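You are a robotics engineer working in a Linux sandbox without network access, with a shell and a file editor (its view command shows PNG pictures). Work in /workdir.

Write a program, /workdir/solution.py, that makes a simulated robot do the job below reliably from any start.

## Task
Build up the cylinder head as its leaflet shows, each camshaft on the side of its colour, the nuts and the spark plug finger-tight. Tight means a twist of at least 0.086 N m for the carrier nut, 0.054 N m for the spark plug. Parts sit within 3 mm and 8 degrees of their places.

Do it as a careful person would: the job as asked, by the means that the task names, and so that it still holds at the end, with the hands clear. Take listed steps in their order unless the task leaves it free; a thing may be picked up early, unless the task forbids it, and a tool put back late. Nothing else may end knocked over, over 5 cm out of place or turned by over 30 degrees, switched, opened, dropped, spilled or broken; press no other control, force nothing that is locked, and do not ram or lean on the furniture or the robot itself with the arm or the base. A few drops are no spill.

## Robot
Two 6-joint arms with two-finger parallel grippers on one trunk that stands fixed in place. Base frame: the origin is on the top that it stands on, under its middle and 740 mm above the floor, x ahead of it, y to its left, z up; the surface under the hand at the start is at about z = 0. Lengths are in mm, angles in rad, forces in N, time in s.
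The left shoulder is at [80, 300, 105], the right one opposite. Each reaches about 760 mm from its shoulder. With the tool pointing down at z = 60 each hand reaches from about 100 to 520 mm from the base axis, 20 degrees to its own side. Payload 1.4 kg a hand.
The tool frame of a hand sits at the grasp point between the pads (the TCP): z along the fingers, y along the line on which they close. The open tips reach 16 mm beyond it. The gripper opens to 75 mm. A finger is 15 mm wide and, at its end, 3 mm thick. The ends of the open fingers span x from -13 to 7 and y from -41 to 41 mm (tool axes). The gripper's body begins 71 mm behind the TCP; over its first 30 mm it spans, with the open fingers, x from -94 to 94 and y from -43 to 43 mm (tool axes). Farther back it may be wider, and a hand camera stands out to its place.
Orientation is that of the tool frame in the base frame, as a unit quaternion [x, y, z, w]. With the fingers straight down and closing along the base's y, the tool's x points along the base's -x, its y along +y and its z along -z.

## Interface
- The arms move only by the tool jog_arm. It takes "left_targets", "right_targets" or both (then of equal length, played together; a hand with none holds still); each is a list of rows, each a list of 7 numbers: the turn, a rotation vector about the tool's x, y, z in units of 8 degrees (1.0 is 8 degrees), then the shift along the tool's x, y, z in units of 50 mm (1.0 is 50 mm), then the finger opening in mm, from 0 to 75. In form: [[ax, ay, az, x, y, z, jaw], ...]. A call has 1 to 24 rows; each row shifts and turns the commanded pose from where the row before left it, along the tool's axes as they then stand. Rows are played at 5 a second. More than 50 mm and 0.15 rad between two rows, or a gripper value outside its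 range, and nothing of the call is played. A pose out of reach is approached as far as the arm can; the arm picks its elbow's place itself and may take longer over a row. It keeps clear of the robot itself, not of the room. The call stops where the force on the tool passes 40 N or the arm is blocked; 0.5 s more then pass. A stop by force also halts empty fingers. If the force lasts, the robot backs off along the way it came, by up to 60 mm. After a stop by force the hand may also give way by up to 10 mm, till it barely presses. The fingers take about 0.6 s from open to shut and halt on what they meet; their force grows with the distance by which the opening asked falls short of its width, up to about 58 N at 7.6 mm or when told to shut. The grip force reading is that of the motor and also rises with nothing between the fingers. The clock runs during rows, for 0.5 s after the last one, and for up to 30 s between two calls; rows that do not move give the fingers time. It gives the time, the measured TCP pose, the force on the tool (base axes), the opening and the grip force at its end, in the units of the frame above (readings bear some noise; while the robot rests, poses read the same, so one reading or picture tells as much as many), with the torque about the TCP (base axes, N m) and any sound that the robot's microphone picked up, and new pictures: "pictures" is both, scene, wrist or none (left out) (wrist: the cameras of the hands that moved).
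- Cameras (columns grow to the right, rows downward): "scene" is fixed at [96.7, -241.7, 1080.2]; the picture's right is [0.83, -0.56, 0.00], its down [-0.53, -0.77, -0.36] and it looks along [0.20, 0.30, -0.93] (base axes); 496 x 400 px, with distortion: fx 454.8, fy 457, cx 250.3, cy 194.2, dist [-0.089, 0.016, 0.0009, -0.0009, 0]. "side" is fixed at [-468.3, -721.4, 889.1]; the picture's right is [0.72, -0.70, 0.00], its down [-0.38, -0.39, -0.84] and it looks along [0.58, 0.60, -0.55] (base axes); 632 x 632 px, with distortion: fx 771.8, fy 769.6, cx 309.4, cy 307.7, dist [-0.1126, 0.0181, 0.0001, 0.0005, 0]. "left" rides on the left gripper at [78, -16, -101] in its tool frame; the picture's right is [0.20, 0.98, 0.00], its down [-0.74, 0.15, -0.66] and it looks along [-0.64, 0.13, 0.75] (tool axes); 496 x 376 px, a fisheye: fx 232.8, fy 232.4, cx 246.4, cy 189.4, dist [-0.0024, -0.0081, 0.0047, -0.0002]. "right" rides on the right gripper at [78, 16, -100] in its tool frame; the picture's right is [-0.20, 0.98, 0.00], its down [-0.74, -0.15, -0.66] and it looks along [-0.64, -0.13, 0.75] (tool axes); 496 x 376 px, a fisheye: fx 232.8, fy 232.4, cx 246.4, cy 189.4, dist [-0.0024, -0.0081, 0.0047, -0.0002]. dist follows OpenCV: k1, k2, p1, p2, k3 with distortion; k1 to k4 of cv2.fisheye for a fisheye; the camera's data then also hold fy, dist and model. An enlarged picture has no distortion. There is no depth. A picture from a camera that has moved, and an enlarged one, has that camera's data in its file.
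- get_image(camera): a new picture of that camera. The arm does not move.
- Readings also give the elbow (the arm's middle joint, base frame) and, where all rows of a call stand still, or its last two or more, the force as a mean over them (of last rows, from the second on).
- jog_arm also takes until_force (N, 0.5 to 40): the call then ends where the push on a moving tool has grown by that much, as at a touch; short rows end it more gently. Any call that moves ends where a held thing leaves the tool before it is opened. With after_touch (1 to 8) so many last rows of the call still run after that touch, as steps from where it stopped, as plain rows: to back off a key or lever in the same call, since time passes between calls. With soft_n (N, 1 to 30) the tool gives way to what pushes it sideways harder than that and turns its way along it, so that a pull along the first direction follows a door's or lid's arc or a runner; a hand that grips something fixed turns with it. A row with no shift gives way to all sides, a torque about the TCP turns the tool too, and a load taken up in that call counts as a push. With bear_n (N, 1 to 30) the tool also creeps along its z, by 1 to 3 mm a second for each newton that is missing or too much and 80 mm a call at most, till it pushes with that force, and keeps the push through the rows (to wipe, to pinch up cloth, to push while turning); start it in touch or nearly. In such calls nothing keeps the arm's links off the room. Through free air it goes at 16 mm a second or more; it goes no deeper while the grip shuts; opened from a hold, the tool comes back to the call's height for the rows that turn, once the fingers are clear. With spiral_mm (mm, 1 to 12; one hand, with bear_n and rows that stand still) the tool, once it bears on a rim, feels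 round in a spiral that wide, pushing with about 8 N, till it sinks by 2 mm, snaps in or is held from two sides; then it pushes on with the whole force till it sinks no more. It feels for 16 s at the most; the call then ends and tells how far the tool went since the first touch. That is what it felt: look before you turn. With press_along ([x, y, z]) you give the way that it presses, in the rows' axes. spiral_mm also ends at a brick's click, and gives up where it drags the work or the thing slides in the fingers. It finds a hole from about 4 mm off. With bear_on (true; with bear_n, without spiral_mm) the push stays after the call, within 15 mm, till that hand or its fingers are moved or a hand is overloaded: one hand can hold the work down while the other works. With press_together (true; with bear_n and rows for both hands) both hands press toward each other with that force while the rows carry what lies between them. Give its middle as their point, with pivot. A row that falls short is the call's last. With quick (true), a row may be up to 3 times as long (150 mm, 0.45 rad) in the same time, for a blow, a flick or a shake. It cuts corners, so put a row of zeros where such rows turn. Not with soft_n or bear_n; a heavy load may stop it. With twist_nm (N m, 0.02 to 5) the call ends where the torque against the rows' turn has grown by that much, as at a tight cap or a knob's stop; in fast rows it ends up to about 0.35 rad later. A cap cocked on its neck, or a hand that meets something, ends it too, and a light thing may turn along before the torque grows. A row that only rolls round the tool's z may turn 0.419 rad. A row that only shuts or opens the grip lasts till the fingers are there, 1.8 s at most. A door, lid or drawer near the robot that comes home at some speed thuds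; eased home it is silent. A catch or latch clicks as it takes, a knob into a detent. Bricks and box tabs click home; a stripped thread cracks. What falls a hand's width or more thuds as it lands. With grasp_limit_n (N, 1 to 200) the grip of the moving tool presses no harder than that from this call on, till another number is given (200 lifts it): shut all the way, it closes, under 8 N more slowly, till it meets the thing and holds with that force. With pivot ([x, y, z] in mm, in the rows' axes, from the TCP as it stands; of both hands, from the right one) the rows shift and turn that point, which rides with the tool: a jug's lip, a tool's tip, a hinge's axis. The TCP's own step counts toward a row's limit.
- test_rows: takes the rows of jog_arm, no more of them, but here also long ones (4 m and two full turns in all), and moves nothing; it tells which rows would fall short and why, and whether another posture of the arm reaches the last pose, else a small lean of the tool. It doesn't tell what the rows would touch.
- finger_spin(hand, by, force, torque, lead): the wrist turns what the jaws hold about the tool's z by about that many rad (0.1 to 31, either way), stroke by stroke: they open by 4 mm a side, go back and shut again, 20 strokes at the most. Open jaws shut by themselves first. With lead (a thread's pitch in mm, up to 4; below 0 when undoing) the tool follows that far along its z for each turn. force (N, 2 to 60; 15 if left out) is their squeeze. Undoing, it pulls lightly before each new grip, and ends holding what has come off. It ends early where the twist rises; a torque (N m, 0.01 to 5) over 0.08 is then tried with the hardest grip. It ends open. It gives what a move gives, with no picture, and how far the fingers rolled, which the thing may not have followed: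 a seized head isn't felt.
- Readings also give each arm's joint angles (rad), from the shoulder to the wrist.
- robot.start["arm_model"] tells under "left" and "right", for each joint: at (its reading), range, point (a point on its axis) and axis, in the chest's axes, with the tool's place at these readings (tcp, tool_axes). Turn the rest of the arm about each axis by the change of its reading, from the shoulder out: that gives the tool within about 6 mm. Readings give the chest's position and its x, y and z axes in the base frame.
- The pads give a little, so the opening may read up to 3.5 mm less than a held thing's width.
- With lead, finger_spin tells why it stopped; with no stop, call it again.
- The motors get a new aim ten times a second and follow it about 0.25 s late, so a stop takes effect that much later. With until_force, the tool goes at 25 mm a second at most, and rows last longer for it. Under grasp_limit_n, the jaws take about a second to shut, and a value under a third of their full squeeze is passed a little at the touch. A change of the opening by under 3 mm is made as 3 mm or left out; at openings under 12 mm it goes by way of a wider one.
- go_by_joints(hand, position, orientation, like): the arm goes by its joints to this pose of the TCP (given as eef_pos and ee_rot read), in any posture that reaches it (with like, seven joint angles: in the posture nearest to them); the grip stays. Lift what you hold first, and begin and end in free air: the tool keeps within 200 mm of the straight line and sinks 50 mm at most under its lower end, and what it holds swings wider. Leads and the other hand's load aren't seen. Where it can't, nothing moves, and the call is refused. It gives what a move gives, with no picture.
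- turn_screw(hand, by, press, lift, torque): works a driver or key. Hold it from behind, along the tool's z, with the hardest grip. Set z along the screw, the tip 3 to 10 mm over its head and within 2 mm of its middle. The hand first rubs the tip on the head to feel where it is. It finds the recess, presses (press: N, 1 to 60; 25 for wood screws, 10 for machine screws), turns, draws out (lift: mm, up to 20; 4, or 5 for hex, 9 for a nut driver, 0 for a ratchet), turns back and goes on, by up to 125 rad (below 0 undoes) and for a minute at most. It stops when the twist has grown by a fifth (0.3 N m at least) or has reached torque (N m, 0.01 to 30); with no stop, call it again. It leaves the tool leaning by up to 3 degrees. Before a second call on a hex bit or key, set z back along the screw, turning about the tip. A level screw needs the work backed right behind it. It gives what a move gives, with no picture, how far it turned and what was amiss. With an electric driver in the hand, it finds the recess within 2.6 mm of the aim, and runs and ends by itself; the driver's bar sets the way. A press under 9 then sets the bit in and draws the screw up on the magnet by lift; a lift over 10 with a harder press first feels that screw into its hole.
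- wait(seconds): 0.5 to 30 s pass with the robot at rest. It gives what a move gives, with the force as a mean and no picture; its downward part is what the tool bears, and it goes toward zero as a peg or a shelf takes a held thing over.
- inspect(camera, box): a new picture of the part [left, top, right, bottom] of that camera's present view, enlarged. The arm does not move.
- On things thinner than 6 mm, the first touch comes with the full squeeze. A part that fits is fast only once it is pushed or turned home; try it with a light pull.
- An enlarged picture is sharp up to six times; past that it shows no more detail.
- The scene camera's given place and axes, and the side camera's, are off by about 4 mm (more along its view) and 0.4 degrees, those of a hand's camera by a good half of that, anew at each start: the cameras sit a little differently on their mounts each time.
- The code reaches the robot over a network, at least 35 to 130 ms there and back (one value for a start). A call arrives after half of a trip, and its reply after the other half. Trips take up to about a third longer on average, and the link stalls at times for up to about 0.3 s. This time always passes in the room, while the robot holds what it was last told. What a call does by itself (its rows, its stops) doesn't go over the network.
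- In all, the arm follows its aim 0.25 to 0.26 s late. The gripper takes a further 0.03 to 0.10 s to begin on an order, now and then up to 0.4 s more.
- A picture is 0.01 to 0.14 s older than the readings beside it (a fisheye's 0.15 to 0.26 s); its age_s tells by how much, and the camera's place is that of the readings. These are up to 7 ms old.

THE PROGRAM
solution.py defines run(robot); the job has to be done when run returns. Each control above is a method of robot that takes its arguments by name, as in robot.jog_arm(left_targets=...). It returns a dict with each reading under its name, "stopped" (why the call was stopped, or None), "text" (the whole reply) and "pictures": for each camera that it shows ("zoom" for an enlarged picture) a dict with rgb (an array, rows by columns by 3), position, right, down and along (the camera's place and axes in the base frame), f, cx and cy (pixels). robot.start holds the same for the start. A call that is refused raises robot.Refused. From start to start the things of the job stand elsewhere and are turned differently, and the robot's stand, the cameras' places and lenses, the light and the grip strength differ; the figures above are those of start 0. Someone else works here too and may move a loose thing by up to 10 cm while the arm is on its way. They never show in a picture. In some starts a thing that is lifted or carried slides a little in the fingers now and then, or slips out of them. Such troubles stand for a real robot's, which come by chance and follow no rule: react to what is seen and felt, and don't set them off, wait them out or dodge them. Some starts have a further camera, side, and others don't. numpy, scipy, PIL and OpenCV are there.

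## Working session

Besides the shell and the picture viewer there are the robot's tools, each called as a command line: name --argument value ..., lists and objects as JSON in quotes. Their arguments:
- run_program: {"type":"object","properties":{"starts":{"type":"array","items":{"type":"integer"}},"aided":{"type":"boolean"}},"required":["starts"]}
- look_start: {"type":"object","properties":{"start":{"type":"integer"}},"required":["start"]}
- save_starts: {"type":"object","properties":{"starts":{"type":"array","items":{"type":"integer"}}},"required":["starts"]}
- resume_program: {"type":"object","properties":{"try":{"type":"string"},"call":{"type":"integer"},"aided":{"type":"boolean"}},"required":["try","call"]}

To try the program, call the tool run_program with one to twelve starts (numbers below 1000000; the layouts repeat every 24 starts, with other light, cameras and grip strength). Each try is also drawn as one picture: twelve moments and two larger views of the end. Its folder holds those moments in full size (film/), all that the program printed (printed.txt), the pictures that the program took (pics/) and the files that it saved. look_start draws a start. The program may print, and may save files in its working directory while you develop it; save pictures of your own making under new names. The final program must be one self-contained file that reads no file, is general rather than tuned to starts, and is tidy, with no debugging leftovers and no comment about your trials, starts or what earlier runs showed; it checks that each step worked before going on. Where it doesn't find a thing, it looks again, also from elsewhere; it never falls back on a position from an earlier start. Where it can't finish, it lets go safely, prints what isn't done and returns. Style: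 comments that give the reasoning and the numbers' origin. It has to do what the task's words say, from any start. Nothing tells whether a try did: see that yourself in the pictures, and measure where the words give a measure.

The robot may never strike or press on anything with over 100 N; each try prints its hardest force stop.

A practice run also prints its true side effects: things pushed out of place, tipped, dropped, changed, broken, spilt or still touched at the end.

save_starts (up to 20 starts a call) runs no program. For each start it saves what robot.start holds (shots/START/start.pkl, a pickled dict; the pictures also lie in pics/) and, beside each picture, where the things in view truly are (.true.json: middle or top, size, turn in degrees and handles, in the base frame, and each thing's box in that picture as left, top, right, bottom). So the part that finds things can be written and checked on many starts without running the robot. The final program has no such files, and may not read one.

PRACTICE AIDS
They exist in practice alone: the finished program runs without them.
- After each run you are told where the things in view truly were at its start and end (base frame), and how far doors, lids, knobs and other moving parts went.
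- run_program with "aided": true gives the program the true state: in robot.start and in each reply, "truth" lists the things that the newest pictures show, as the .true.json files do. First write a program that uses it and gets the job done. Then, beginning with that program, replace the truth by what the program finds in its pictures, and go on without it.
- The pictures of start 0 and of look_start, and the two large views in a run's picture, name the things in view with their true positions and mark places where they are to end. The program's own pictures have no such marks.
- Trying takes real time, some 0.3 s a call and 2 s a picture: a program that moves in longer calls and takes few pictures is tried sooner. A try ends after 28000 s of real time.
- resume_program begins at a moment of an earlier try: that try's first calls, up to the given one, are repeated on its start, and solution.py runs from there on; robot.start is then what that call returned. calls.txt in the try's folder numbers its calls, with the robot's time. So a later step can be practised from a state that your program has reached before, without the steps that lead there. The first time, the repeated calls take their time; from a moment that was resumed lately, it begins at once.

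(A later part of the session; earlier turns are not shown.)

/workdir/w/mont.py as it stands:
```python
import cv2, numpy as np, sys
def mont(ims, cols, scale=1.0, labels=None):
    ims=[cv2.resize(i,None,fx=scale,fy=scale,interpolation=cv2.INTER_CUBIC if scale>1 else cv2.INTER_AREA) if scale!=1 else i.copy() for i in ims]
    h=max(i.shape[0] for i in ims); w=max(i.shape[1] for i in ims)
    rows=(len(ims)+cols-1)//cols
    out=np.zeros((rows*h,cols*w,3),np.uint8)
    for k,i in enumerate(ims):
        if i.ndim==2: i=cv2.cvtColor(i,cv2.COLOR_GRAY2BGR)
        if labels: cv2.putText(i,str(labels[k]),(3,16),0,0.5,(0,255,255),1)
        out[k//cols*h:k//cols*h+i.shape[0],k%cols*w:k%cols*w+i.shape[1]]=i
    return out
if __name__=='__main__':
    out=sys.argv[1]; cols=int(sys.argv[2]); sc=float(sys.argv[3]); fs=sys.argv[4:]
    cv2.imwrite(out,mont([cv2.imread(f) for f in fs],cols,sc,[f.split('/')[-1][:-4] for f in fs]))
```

View /workdir/w/m.png

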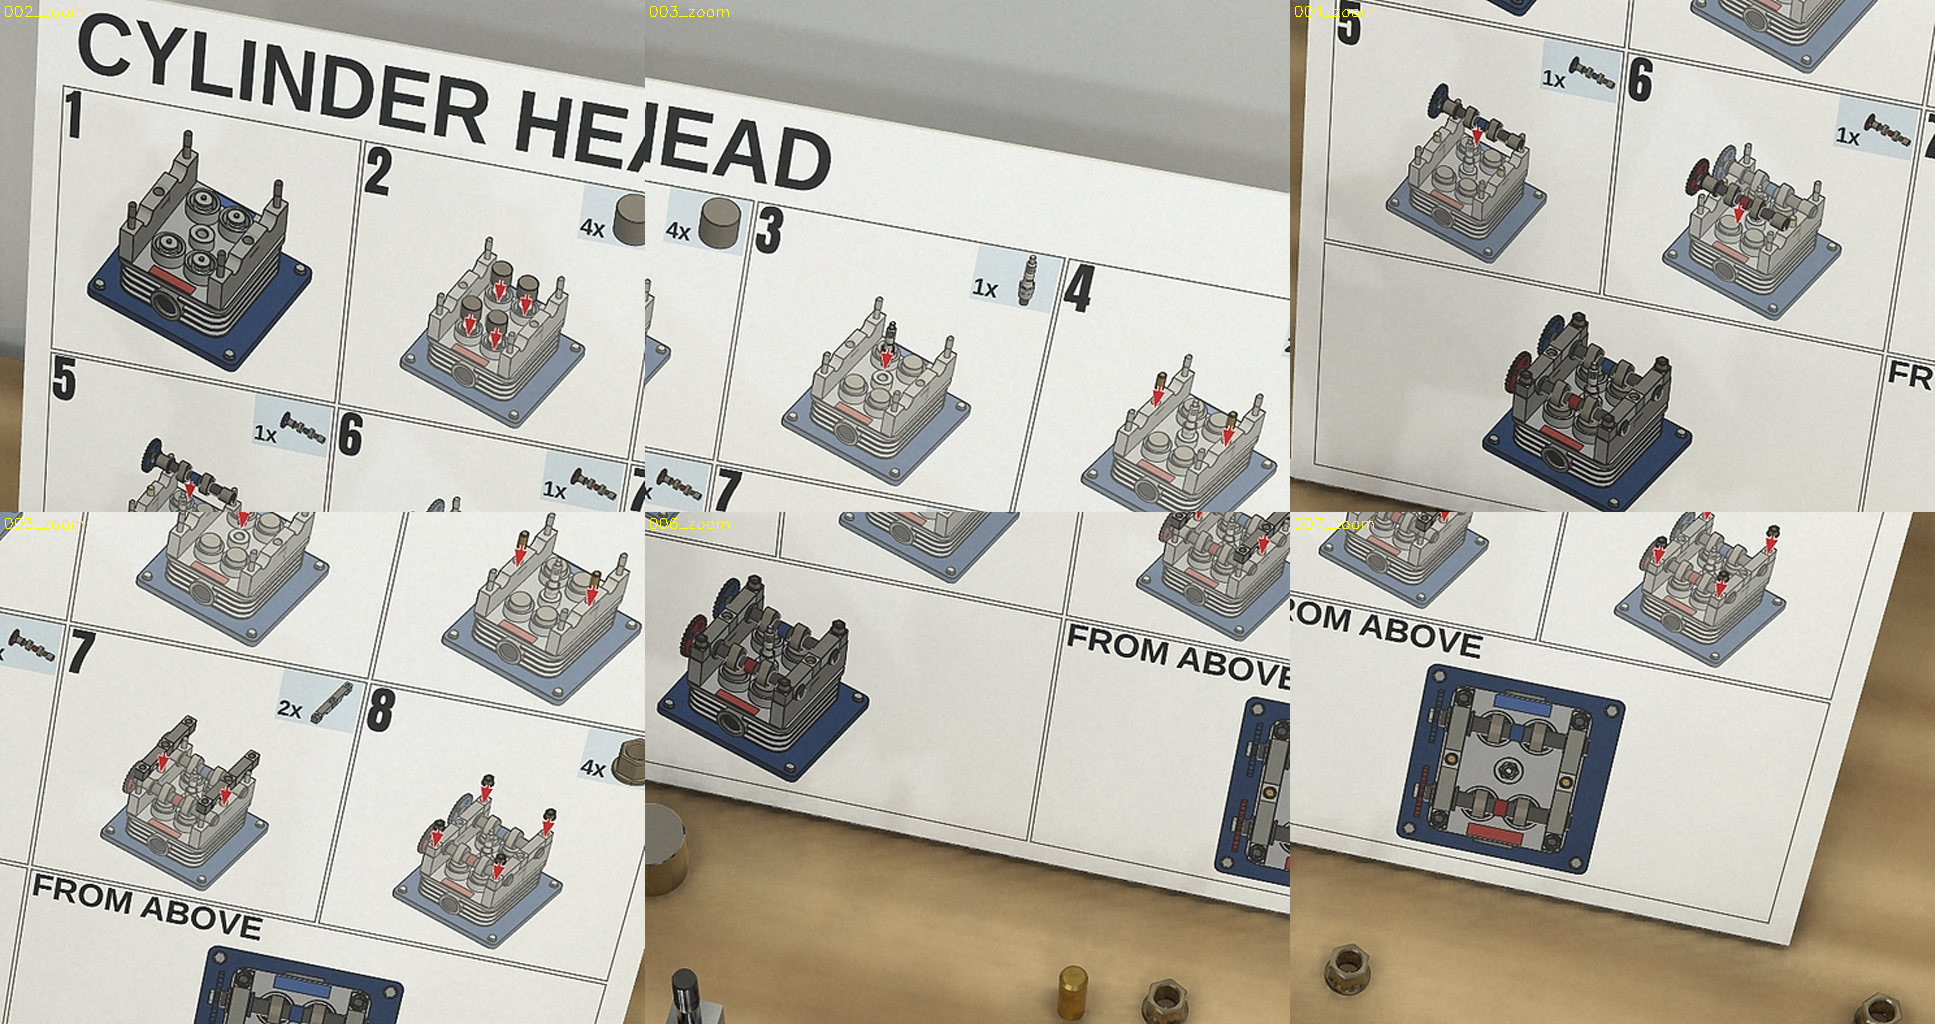

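View /workdir/w/m2.png

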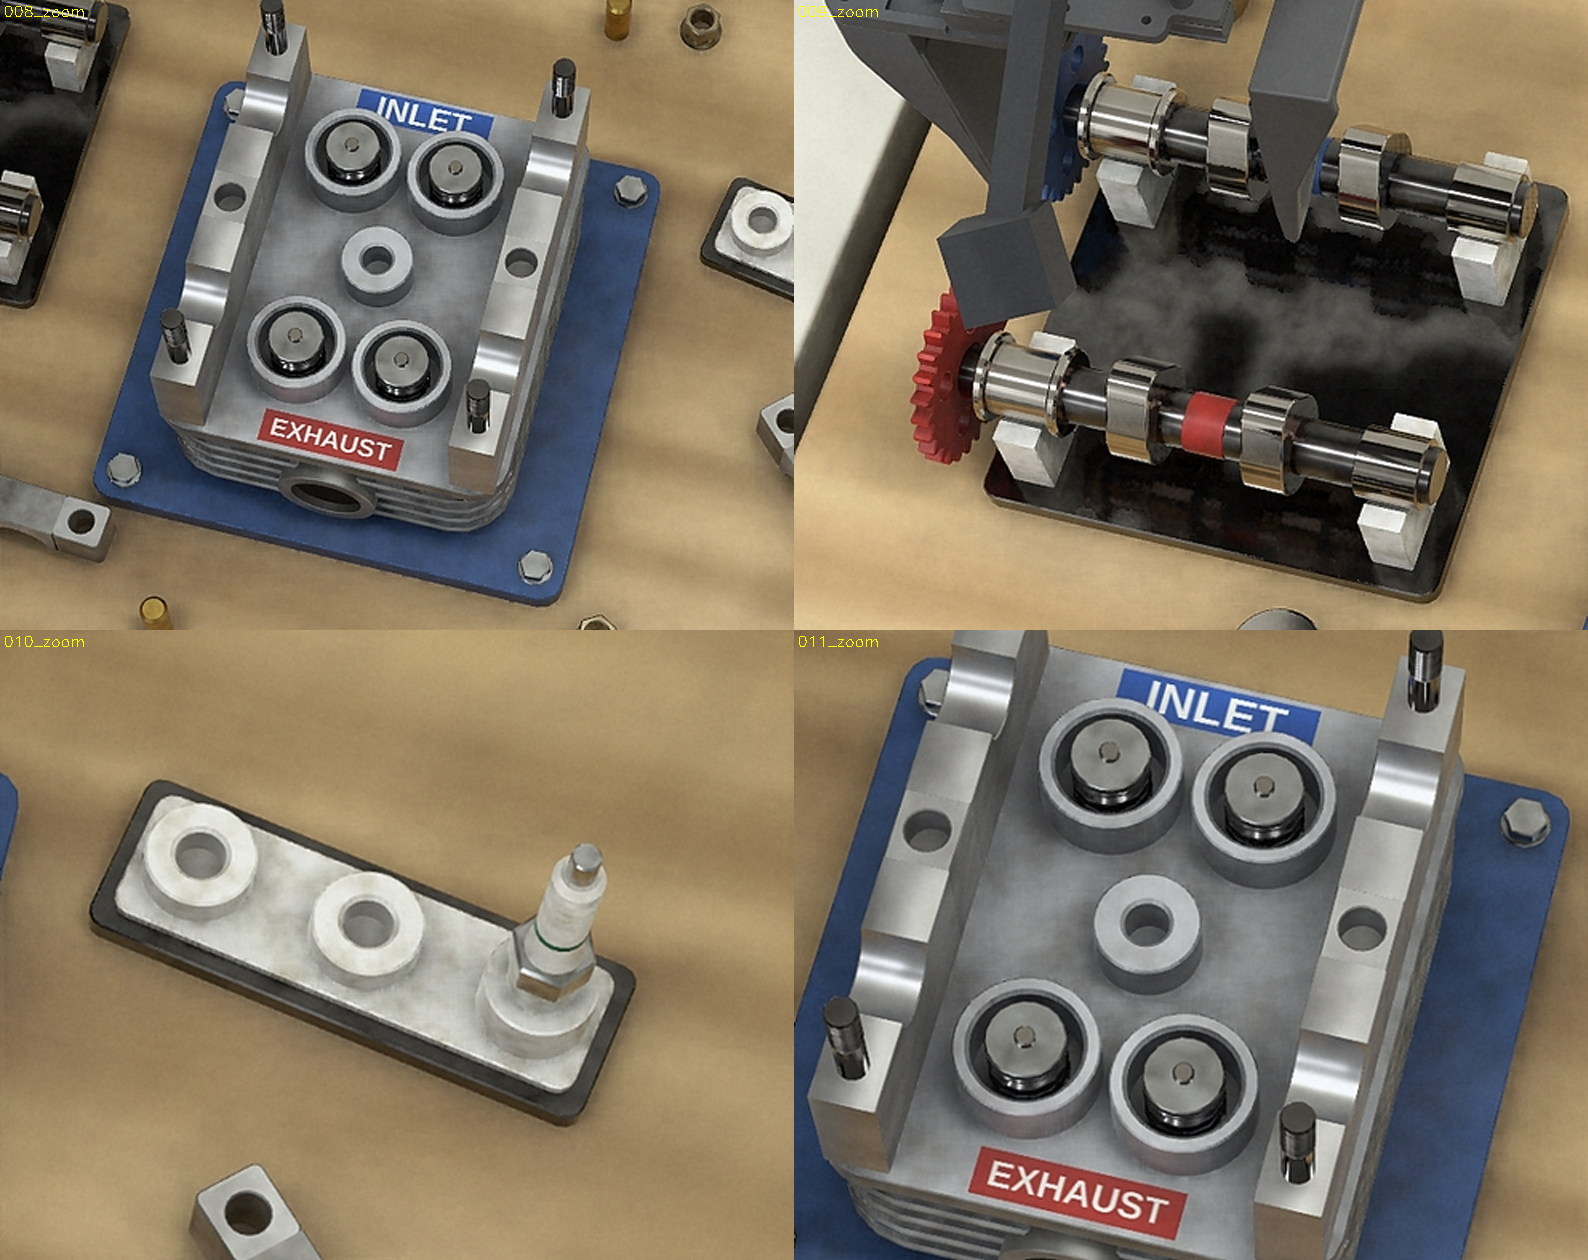

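View /workdir/runs/003_start9/film.png

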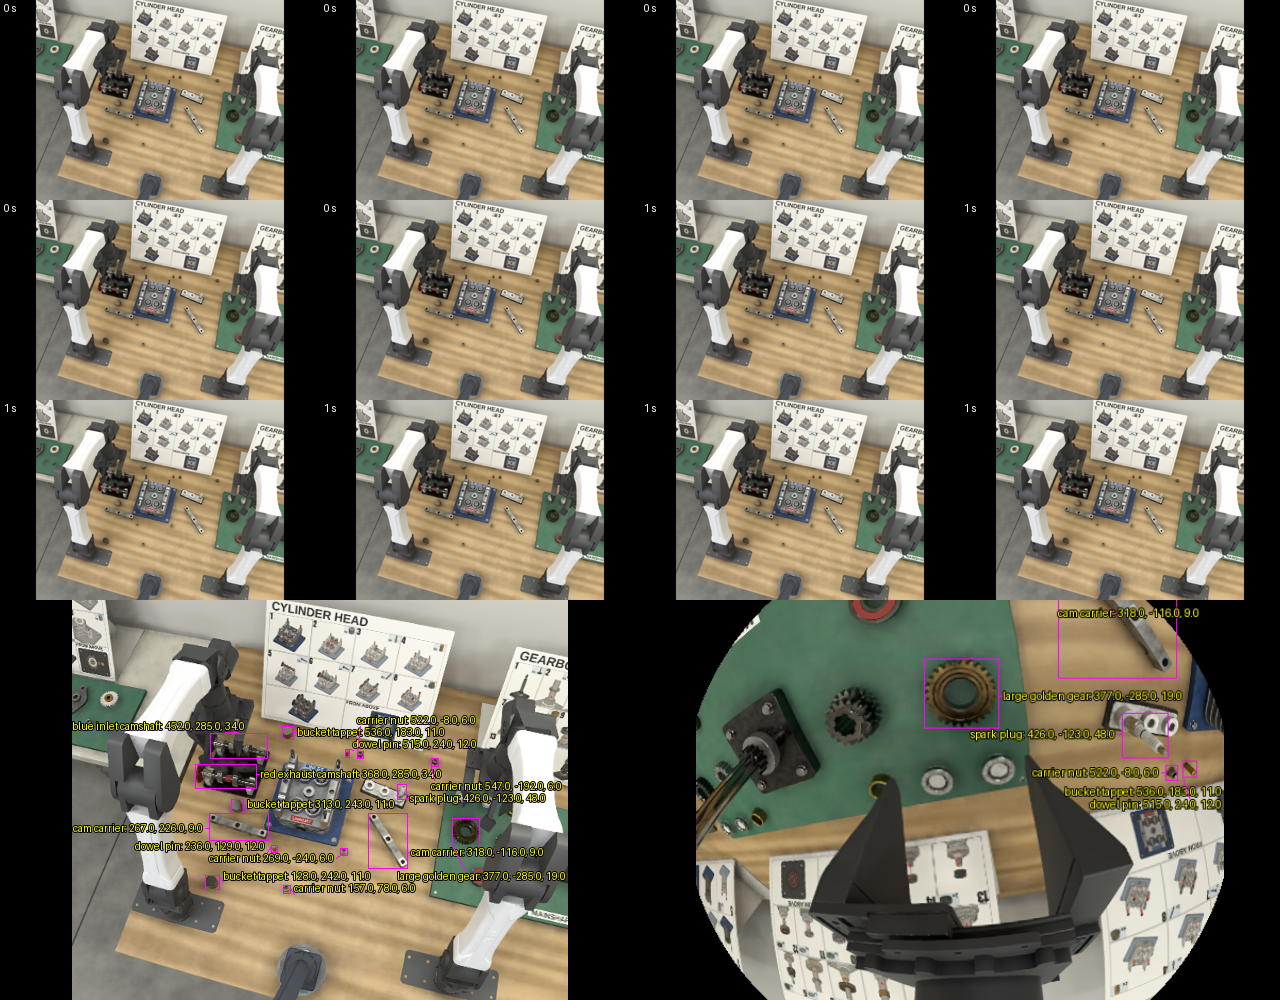

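```bash
cd /workdir; cat > w/kin0.py <<'E'
import pickle, numpy as np
from scipy.spatial.transform import Rotation as Ro
np.set_printoptions(precision=2,suppress=True,linewidth=150)
def unwind(m):
    # points and axes at all-zero readings
    P=np.array(m['point']);A=np.array(m['axis']);q=np.array(m['at'])
    tcp=np.array(m['tcp']);R=np.array(m['tool_axes']).T
    for j in range(6,-1,-1):
        if j==2: continue
        r=Ro.from_rotvec(-q[j]*A[j]/np.linalg.norm(A[j])).as_matrix()
        P[j+1:]=(P[j+1:]-P[j])@r.T+P[j];A[j+1:]=A[j+1:]@r.T
        tcp=r@(tcp-P[j])+P[j];R=r@R
    return P,A,tcp,R
for s in (0,12,5):
  d=pickle.load(open(f'shots/{s}/start.pkl','rb'))
  print(d['chest position'],d['left_joint angles'],d['left_eef_pos'],d['right_eef_pos'])
  for h in ('left','right'):
    P,A,t,R=unwind(d['arm_model'][h])
    if s==0 or h=='left': print(h,np.hstack([P,A]),t,R,sep='\n')
for s in range(24):
  d=pickle.load(open(f'shots/{s}/start.pkl','rb'))
  print(s,d['chest position'],d['left_eef_pos'],d['right_eef_pos'],list(d['pictures']),d['pictures']['left']['f'],d['pictures']['left']['rgb'].shape,d['pictures']['scene']['rgb'].shape,d['pictures'].get('side',{}).get('position'))
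E
python3 w/kin0.py
```

```text
[0.0, -0.1, 105.1] [0.01, 0.433, 0.0, 1.333, 1.377, 1.548, 0.019] [398.2, 291.8, 115.8] [401.1, -292.1, 122.3]
left
[[ 60.   300.   -40.9    0.     0.    -1.  ]
 [ 80.   300.01  -0.    -0.     1.     0.  ]
 [ 80.   300.01  -0.     0.     0.     0.  ]
 [ 79.96 299.96 263.99  -0.     1.     0.  ]
 [ 19.92 299.98 509.01  -0.     1.     0.  ]
 [-19.59 299.98 582.95  -1.    -0.     0.  ]
 [ 19.95 264.61 582.92  -0.     1.    -0.  ]]
[ 63.92 133.6  582.94]
[[ 1.  0.  0.]
 [ 0.  0. -1.]
 [-0.  1.  0.]]
right
[[  60.   -300.    -40.9     0.      0.      1.  ]
 [  80.   -299.93    0.     -0.      1.      0.  ]
 [  80.   -299.93    0.      0.      0.      0.  ]
 [  79.98 -299.97  264.07   -0.      1.      0.  ]
 [  20.03 -300.01  509.1    -0.      1.      0.  ]
 [ -19.45 -299.97  583.11    1.      0.      0.  ]
 [  20.06 -264.68  583.08   -0.      1.      0.  ]]
[  64.03 -133.74  583.09]
[[ 1.  0. -0.]
 [-0.  0.  1.]
 [ 0. -1.  0.]]
[-0.0, -0.1, 105.0] [-1.077, 0.384, 0.0, 1.408, 1.388, 1.55, -1.072] [190.7, 616.7, 114.5] [399.3, -292.8, 123.0]
left
[[ 60.   300.   -40.9    0.     0.    -1.  ]
 [ 80.   299.98   0.    -0.     1.     0.  ]
 [ 80.   299.98   0.     0.     0.     0.  ]
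 [ 80.03 299.95 264.    -0.     1.     0.  ]
 [ 19.97 299.92 508.95  -0.     1.     0.  ]
 [-19.55 300.01 582.99  -1.    -0.     0.  ]
 [ 19.95 264.66 582.97  -0.     1.     0.  ]]
[ 63.96 133.73 582.99]
[[ 1. -0.  0.]
 [ 0. -0. -1.]
 [ 0.  1. -0.]]
[0.2, 0.1, 104.9] [0.012, 0.435, 0.0, 1.328, 1.374, 1.555, 0.017] [400.6, 292.6, 116.1] [400.0, -295.2, 123.2]
left
[[ 60.   300.   -40.9    0.     0.    -1.  ]
 [ 80.   299.94   0.    -0.     1.     0.  ]
 [ 80.   299.94   0.     0.     0.     0.  ]
 [ 79.98 299.95 264.01  -0.     1.     0.  ]
 [ 19.98 299.92 508.98  -0.     1.     0.  ]
 [-19.52 299.99 583.    -1.    -0.     0.  ]
 [ 19.97 264.7  583.01  -0.     1.    -0.  ]]
[ 63.96 133.71 583.03]
[[ 1.  0.  0.]
 [ 0.  0. -1.]
 [-0.  1.  0.]]
0 [0.0, -0.1, 105.1] [398.2, 291.8, 115.8] [401.1, -292.1, 122.3] ['scene', 'right', 'left', 'side'] 232.8 (376, 496, 3) (400, 496, 3) [-468.3 -721.4  889.1]
1 [0.1, 0.1, 105.0] [398.4, 292.7, 115.6] [398.9, -293.3, 122.0] ['scene', 'right', 'left', 'side'] 232.8 (376, 496, 3) (400, 496, 3) [ -86.1  632.  1201.8]
2 [0.1, -0.0, 105.2] [397.9, 292.0, 111.3] [400.1, -292.5, 118.8] ['scene', 'right', 'left', 'side'] 232.8 (376, 496, 3) (400, 496, 3) [-84.4 910.2 681.2]
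3 [0.2, 0.0, 104.9] [400.3, 292.6, 116.1] [399.1, -293.0, 122.6] ['scene', 'right', 'left', 'side'] 232.8 (376, 496, 3) (400, 496, 3) [ 635.9 -314.6  909. ]
4 [0.1, 0.1, 105.0] [399.9, 291.7, 115.1] [399.8, -292.8, 122.9] ['scene', 'right', 'left', 'side'] 232.8 (376, 496, 3) (400, 496, 3) [ 555.7 -456.   902.9]
5 [0.2, 0.1, 104.9] [400.6, 292.6, 116.1] [400.0, -295.2, 123.2] ['scene', 'right', 'left', 'side'] 232.8 (376, 496, 3) (400, 496, 3) [-108.2 1579.2 1087.8]
6 [0.2, 0.1, 105.0] [400.2, 293.1, 115.3] [399.8, -293.0, 122.5] ['scene', 'right', 'left', 'side'] 232.8 (376, 496, 3) (400, 496, 3) [ 643.8 -377.5  824. ]
7 [-0.2, 0.2, 104.9] [399.5, 292.7, 115.7] [400.9, -292.5, 122.7] ['scene', 'right', 'left', 'side'] 232.8 (376, 496, 3) (400, 496, 3) [-384.3 -627.5  992.9]
8 [0.0, -0.1, 104.9] [191.4, 622.7, 114.5] [398.7, -292.3, 123.3] ['scene', 'right', 'left', 'side'] 232.8 (376, 496, 3) (400, 496, 3) [ 398.   773.1 1012.3]
9 [0.1, -0.0, 105.0] [399.2, 291.6, 115.6] [399.0, -292.8, 122.8] ['scene', 'right', 'left', 'side'] 232.8 (376, 496, 3) (400, 496, 3) [ 612.2 -513.5  814.7]
10 [-0.1, 0.2, 104.9] [191.0, 619.1, 117.1] [399.2, -293.7, 122.9] ['scene', 'right', 'left', 'side'] 232.8 (376, 496, 3) (400, 496, 3) [449.8 882.7 878.1]
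11 [0.1, 0.0, 105.1] [399.5, 292.0, 106.7] [397.7, -293.1, 126.3] ['scene', 'right', 'left', 'side'] 232.8 (376, 496, 3) (400, 496, 3) [525.  479.4 918.6]
12 [-0.0, -0.1, 105.0] [190.7, 616.7, 114.5] [399.3, -292.8, 123.0] ['scene', 'right', 'left', 'side'] 232.8 (376, 496, 3) (400, 496, 3) [-223.2 -859.4  885.2]
13 [0.1, -0.1, 104.9] [399.6, 293.5, 115.5] [399.7, -292.8, 123.0] ['scene', 'right', 'left', 'side'] 232.8 (376, 496, 3) (400, 496, 3) [-366.5 -698.1  868.8]
14 [0.1, -0.0, 104.9] [400.5, 291.9, 115.8] [399.2, -292.2, 122.5] ['scene', 'right', 'left', 'side'] 232.8 (376, 496, 3) (400, 496, 3) [586.6 577.1 789.9]
15 [0.0, 0.0, 105.0] [399.5, 293.4, 114.8] [399.6, -293.1, 122.6] ['scene', 'right', 'left', 'side'] 232.8 (376, 496, 3) (400, 496, 3) [-256.1 -498.4  743.4]
16 [0.1, -0.2, 105.1] [399.6, 292.1, 114.9] [400.2, -291.7, 122.3] ['scene', 'right', 'left', 'side'] 232.8 (376, 496, 3) (400, 496, 3) [-265.3 -713.5  957.9]
17 [0.0, -0.0, 105.2] [93.4, 643.6, 117.1] [399.1, -293.6, 124.4] ['scene', 'right', 'left', 'side'] 232.8 (376, 496, 3) (400, 496, 3) [-188.6 -495.3  733.2]
18 [-0.0, 0.0, 104.9] [444.2, 286.8, 114.6] [398.1, -292.9, 127.0] ['scene', 'right', 'left', 'side'] 232.8 (376, 496, 3) (400, 496, 3) [ 568.2 1145.4 1096.8]
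19 [-0.0, 0.1, 105.1] [396.4, 292.5, 115.9] [399.3, -292.3, 122.5] ['scene', 'right', 'left', 'side'] 232.8 (376, 496, 3) (400, 496, 3) [594.4 627.5 792.7]
20 [0.1, -0.1, 105.1] [439.2, 287.7, 122.5] [399.7, -292.1, 122.9] ['scene', 'right', 'left', 'side'] 232.8 (376, 496, 3) (400, 496, 3) [-113.6  958.2  690.7]
21 [-0.1, 0.1, 105.0] [398.5, 291.8, 116.5] [400.1, -293.4, 123.3] ['scene', 'right', 'left', 'side'] 232.8 (376, 496, 3) (400, 496, 3) [ 494.3 -915.4  944.5]
22 [-0.1, 0.0, 105.0] [398.9, 291.5, 114.8] [400.1, -292.6, 122.4] ['scene', 'right', 'left', 'side'] 232.8 (376, 496, 3) (400, 496, 3) [-414.9 -868.9  550.6]
23 [-0.1, -0.1, 105.1] [398.6, 291.5, 115.6] [399.0, -293.7, 122.6] ['scene', 'right', 'left', 'side'] 232.8 (376, 496, 3) (400, 496, 3) [ 539.4 -430.   858.9]
```

```bash
cd /workdir; cat > solution.py <<'E'
import numpy as np, os, sys, time
from scipy.spatial.transform import Rotation as Ro
np.set_printoptions(precision=2,suppress=True,linewidth=150)
def run(robot):
    print(os.getcwd(), os.path.exists('/workdir/w/mont.py'), os.listdir('.'))
    def show(tag,r):
        q=Ro.from_quat(r['left_ee_rot'])*Ro.from_euler('y',np.pi).inv()
        print(tag, r['clock'], r['left_eef_pos'], np.degrees(q.as_rotvec()), r['left_ft_force'], r['left_joint angles'], r['left_finger_gap'], r['stopped'])
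    show('start',robot.start)
    z=[0,0,0,0,0,0,75]
    for i in range(2):
        r=robot.jog_arm(left_targets=[z]); show('zero',r)
    print(r['text']); print(r.keys())
    for ax in (0,1,2):
        for sg in (-1,1):
            for i in range(10):
                row=list(z); row[3+ax]=sg*1/50
                r=robot.jog_arm(left_targets=[row]); show(f'ax{ax} {sg}',r)
    r=robot.test_rows(left_targets=[[0,0,0,-4,0,0,75]]); print(r)
    r=robot.test_rows(left_targets=[[0,0,0,0,-4,0,75]]); print(r)
    r=robot.go_by_joints(hand='left',position=[330,130,150],orientation=[0,1,0,0]); show('gbj',r); print(r['text'])
    r=robot.jog_arm(left_targets=[z],pictures='wrist'); show('zero',r)
    r=robot.inspect(camera='left',box=[120,0,380,200]); print(r['text'],{k:v for k,v in r['pictures']['zoom'].items() if k!='rgb'})
    r=robot.inspect(camera='left',box=[0,0,496,376]); print(r['text'],{k:v for k,v in r['pictures']['zoom'].items() if k!='rgb'})
    r=robot.inspect(camera='left',box=[150,130,350,280]); print(r['text'],{k:v for k,v in r['pictures']['zoom'].items() if k!='rgb'})
    r=robot.inspect(camera='left',box=[50,50,130,130]); print(r['text'],{k:v for k,v in r['pictures']['zoom'].items() if k!='rgb'})
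    r=robot.wait(seconds=0.5); print(r['text'])
E
```

```text
(no output)
```

run_program --starts '[9]'

```text
start 9: the program ran to its end; ended at 52 s after 71 calls; force stops 0; side effects: none; picture: runs/004_start9/film.png
truly, at the start (base frame, mm): blue inlet camshaft middle [452.0, 285.0, 34.0], turned -90.0 degrees; red exhaust camshaft middle [368.0, 285.0, 34.0], turned -90.0 degrees; bucket tappet middle [313.0, 243.0, 11.0], turned -104.0 degrees; bucket tappet middle [536.0, 183.0, 11.0], turned 98.0 degrees; bucket tappet middle [128.0, 242.0, 11.0], turned 97.0 degrees; bucket tappet middle [515.0, 336.0, 11.0], turned 86.0 degrees; dowel pin middle [236.0, 129.0, 12.0], turned -93.0 degrees; cam carrier middle [318.0, -116.0, 9.0], turned 133.0 degrees; dowel pin middle [515.0, 24.0, 12.0], turned 154.0 degrees; cam carrier middle [267.0, 226.0, 9.0], turned 176.0 degrees; carrier nut middle [269.0, -24.0, 6.0], turned 0.0 degrees; carrier nut middle [522.0, -8.0, 6.0], turned 1.0 degrees; carrier nut middle [157.0, 78.0, 6.0], turned 109.0 degrees; carrier nut middle [547.0, -192.0, 6.0], turned 139.0 degrees; spark plug middle [426.0, -123.0, 48.0], turned -101.0 degrees; large golden gear middle [377.0, -285.0, 19.0], turned -90.0 degrees
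truly, at the end (base frame, mm): blue inlet camshaft middle [452.0, 285.0, 34.0], turned -90.0 degrees; red exhaust camshaft middle [368.0, 285.0, 34.0], turned -90.0 degrees; bucket tappet middle [313.0, 243.0, 11.0], turned -104.0 degrees; bucket tappet middle [536.0, 183.0, 11.0], turned 98.0 degrees; bucket tappet middle [128.0, 242.0, 11.0], turned 97.0 degrees; bucket tappet middle [515.0, 336.0, 11.0], turned 86.0 degrees; dowel pin middle [236.0, 129.0, 12.0], turned -93.0 degrees; cam carrier middle [318.0, -116.0, 9.0], turned 133.0 degrees; dowel pin middle [515.0, 24.0, 12.0], turned 154.0 degrees; cam carrier middle [267.0, 226.0, 9.0], turned 176.0 degrees; carrier nut middle [269.0, -24.0, 6.0], turned 0.0 degrees; carrier nut middle [522.0, -8.0, 6.0], turned 1.0 degrees; carrier nut middle [157.0, 78.0, 6.0], turned 109.0 degrees; carrier nut middle [547.0, -192.0, 6.0], turned 139.0 degrees; spark plug middle [426.0, -123.0, 48.0], turned -101.0 degrees; large golden gear middle [377.0, -285.0, 19.0], turned -90.0 degrees
-3.0, 1.8]
left_moment: [-0.06, -0.04, -0.09]
left_finger_gap: 74.9
left_grip_force: 0.0
left_joint angles: [0.503, 0.353, 0.0, 1.316, 1.447, 1.553, 0.45]
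left_elbow: [157.1, 246.1, 352.8]
right_eef_pos: [399.0, -292.7, 122.8]
right_ee_rot: [0.005, 1.0, 0.011, -0.005]
right_ft_force: [0.8, 0.0, 0.1]
right_moment: [-0.03, 0.0, 0.0]
right_finger_gap: 74.9
right_grip_force: 0.2
right_joint angles: [0.009, 0.447, 0.0, 1.288, 1.417, 1.55, 0.019]
right_elbow: [194.0, -299.1, 343.1]
chest position: [0.1, -0.0, 105.0]
chest axes: [[1.0, 0.0, 0.0], [0.0, 1.0, 0.0], [0.0, 0.0, 1.0]]
zero 50.5 [334.4, 122.7, 147.9] [-1.37 -0.34 -1.15] [4.6, -2.9, 1.1] [0.503, 0.353, 0.0, 1.316, 1.456, 1.555, 0.482] 74.9 None
1.23 times; it has an f, cx and cy of its own {'position': array([255.9, 110.4, 247.5]), 'right': array([-0.18,  0.98, -0.02]), 'down': array([0.74, 0.15, 0.66]), 'along': array([ 0.65,  0.1 , -0.75]), 'f': 285.3, 'cx': 238.3, 'cy': 423.3, 'age_s': 0.231}
0.50 times; it has an f, cx and cy of its own {'position': array([255.9, 110.4, 247.5]), 'right': array([-0.18,  0.98, -0.02]), 'down': array([0.74, 0.15, 0.66]), 'along': array([ 0.65,  0.1 , -0.75]), 'f': 115.6, 'cx': 247.8, 'cy': 247.8, 'age_s': 0.244}
2.19 times; it has an f, cx and cy of its own {'position': array([255.9, 110.4, 247.5]), 'right': array([-0.18,  0.98, -0.02]), 'down': array([0.74, 0.15, 0.66]), 'along': array([ 0.65,  0.1 , -0.75]), 'f': 510.1, 'cx': 237.6, 'cy': 206.4, 'age_s': 0.247}
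2.56 times; it has an f, cx and cy of its own {'position': array([255.9, 110.4, 247.5]), 'right': array([-0.18,  0.98, -0.02]), 'down': array([0.74, 0.15, 0.66]), 'along': array([ 0.65,  0.1 , -0.75]), 'f': 595.1, 'cx': 829.6, 'cy': 628.1, 'age_s': 0.227}
clock: 51.9
left_eef_pos: [334.4, 122.9, 147.9]
left_ee_rot: [0.01, 1.0, -0.012, 0.003]
left_ft_force: [4.5, -2.8, 2.4]
left_mean force: [3.95, -2.74, 2.06]
left_moment: [-0.08, -0.01, -0.06]
left_finger_gap: 74.9
left_grip_force: 0.1
left_joint angles: [0.503, 0.353, 0.0, 1.318, 1.456, 1.555, 0.483]
left_elbow: [157.1, 246.1, 352.8]
right_eef_pos: [399.0, -292.6, 122.8]
right_ee_rot: [0.005, 1.0, 0.011, -0.005]
right_ft_force: [-0.2, -0.3, 0.8]
right_mean force: [-0.47, 0.15, -0.21]
right_moment: [-0.01, 0.03, 0.0]
right_finger_gap: 74.9
right_grip_force: 0.1
right_joint angles: [0.009, 0.447, 0.0, 1.288, 1.417, 1.55, 0.019]
right_elbow: [194.0, -299.1, 343.1]
chest position: [0.1, -0.0, 105.0]
chest axes: [[1.0, 0.0, 0.0], [0.0, 1.0, 0.0], [0.0, 0.0, 1.0]]
```

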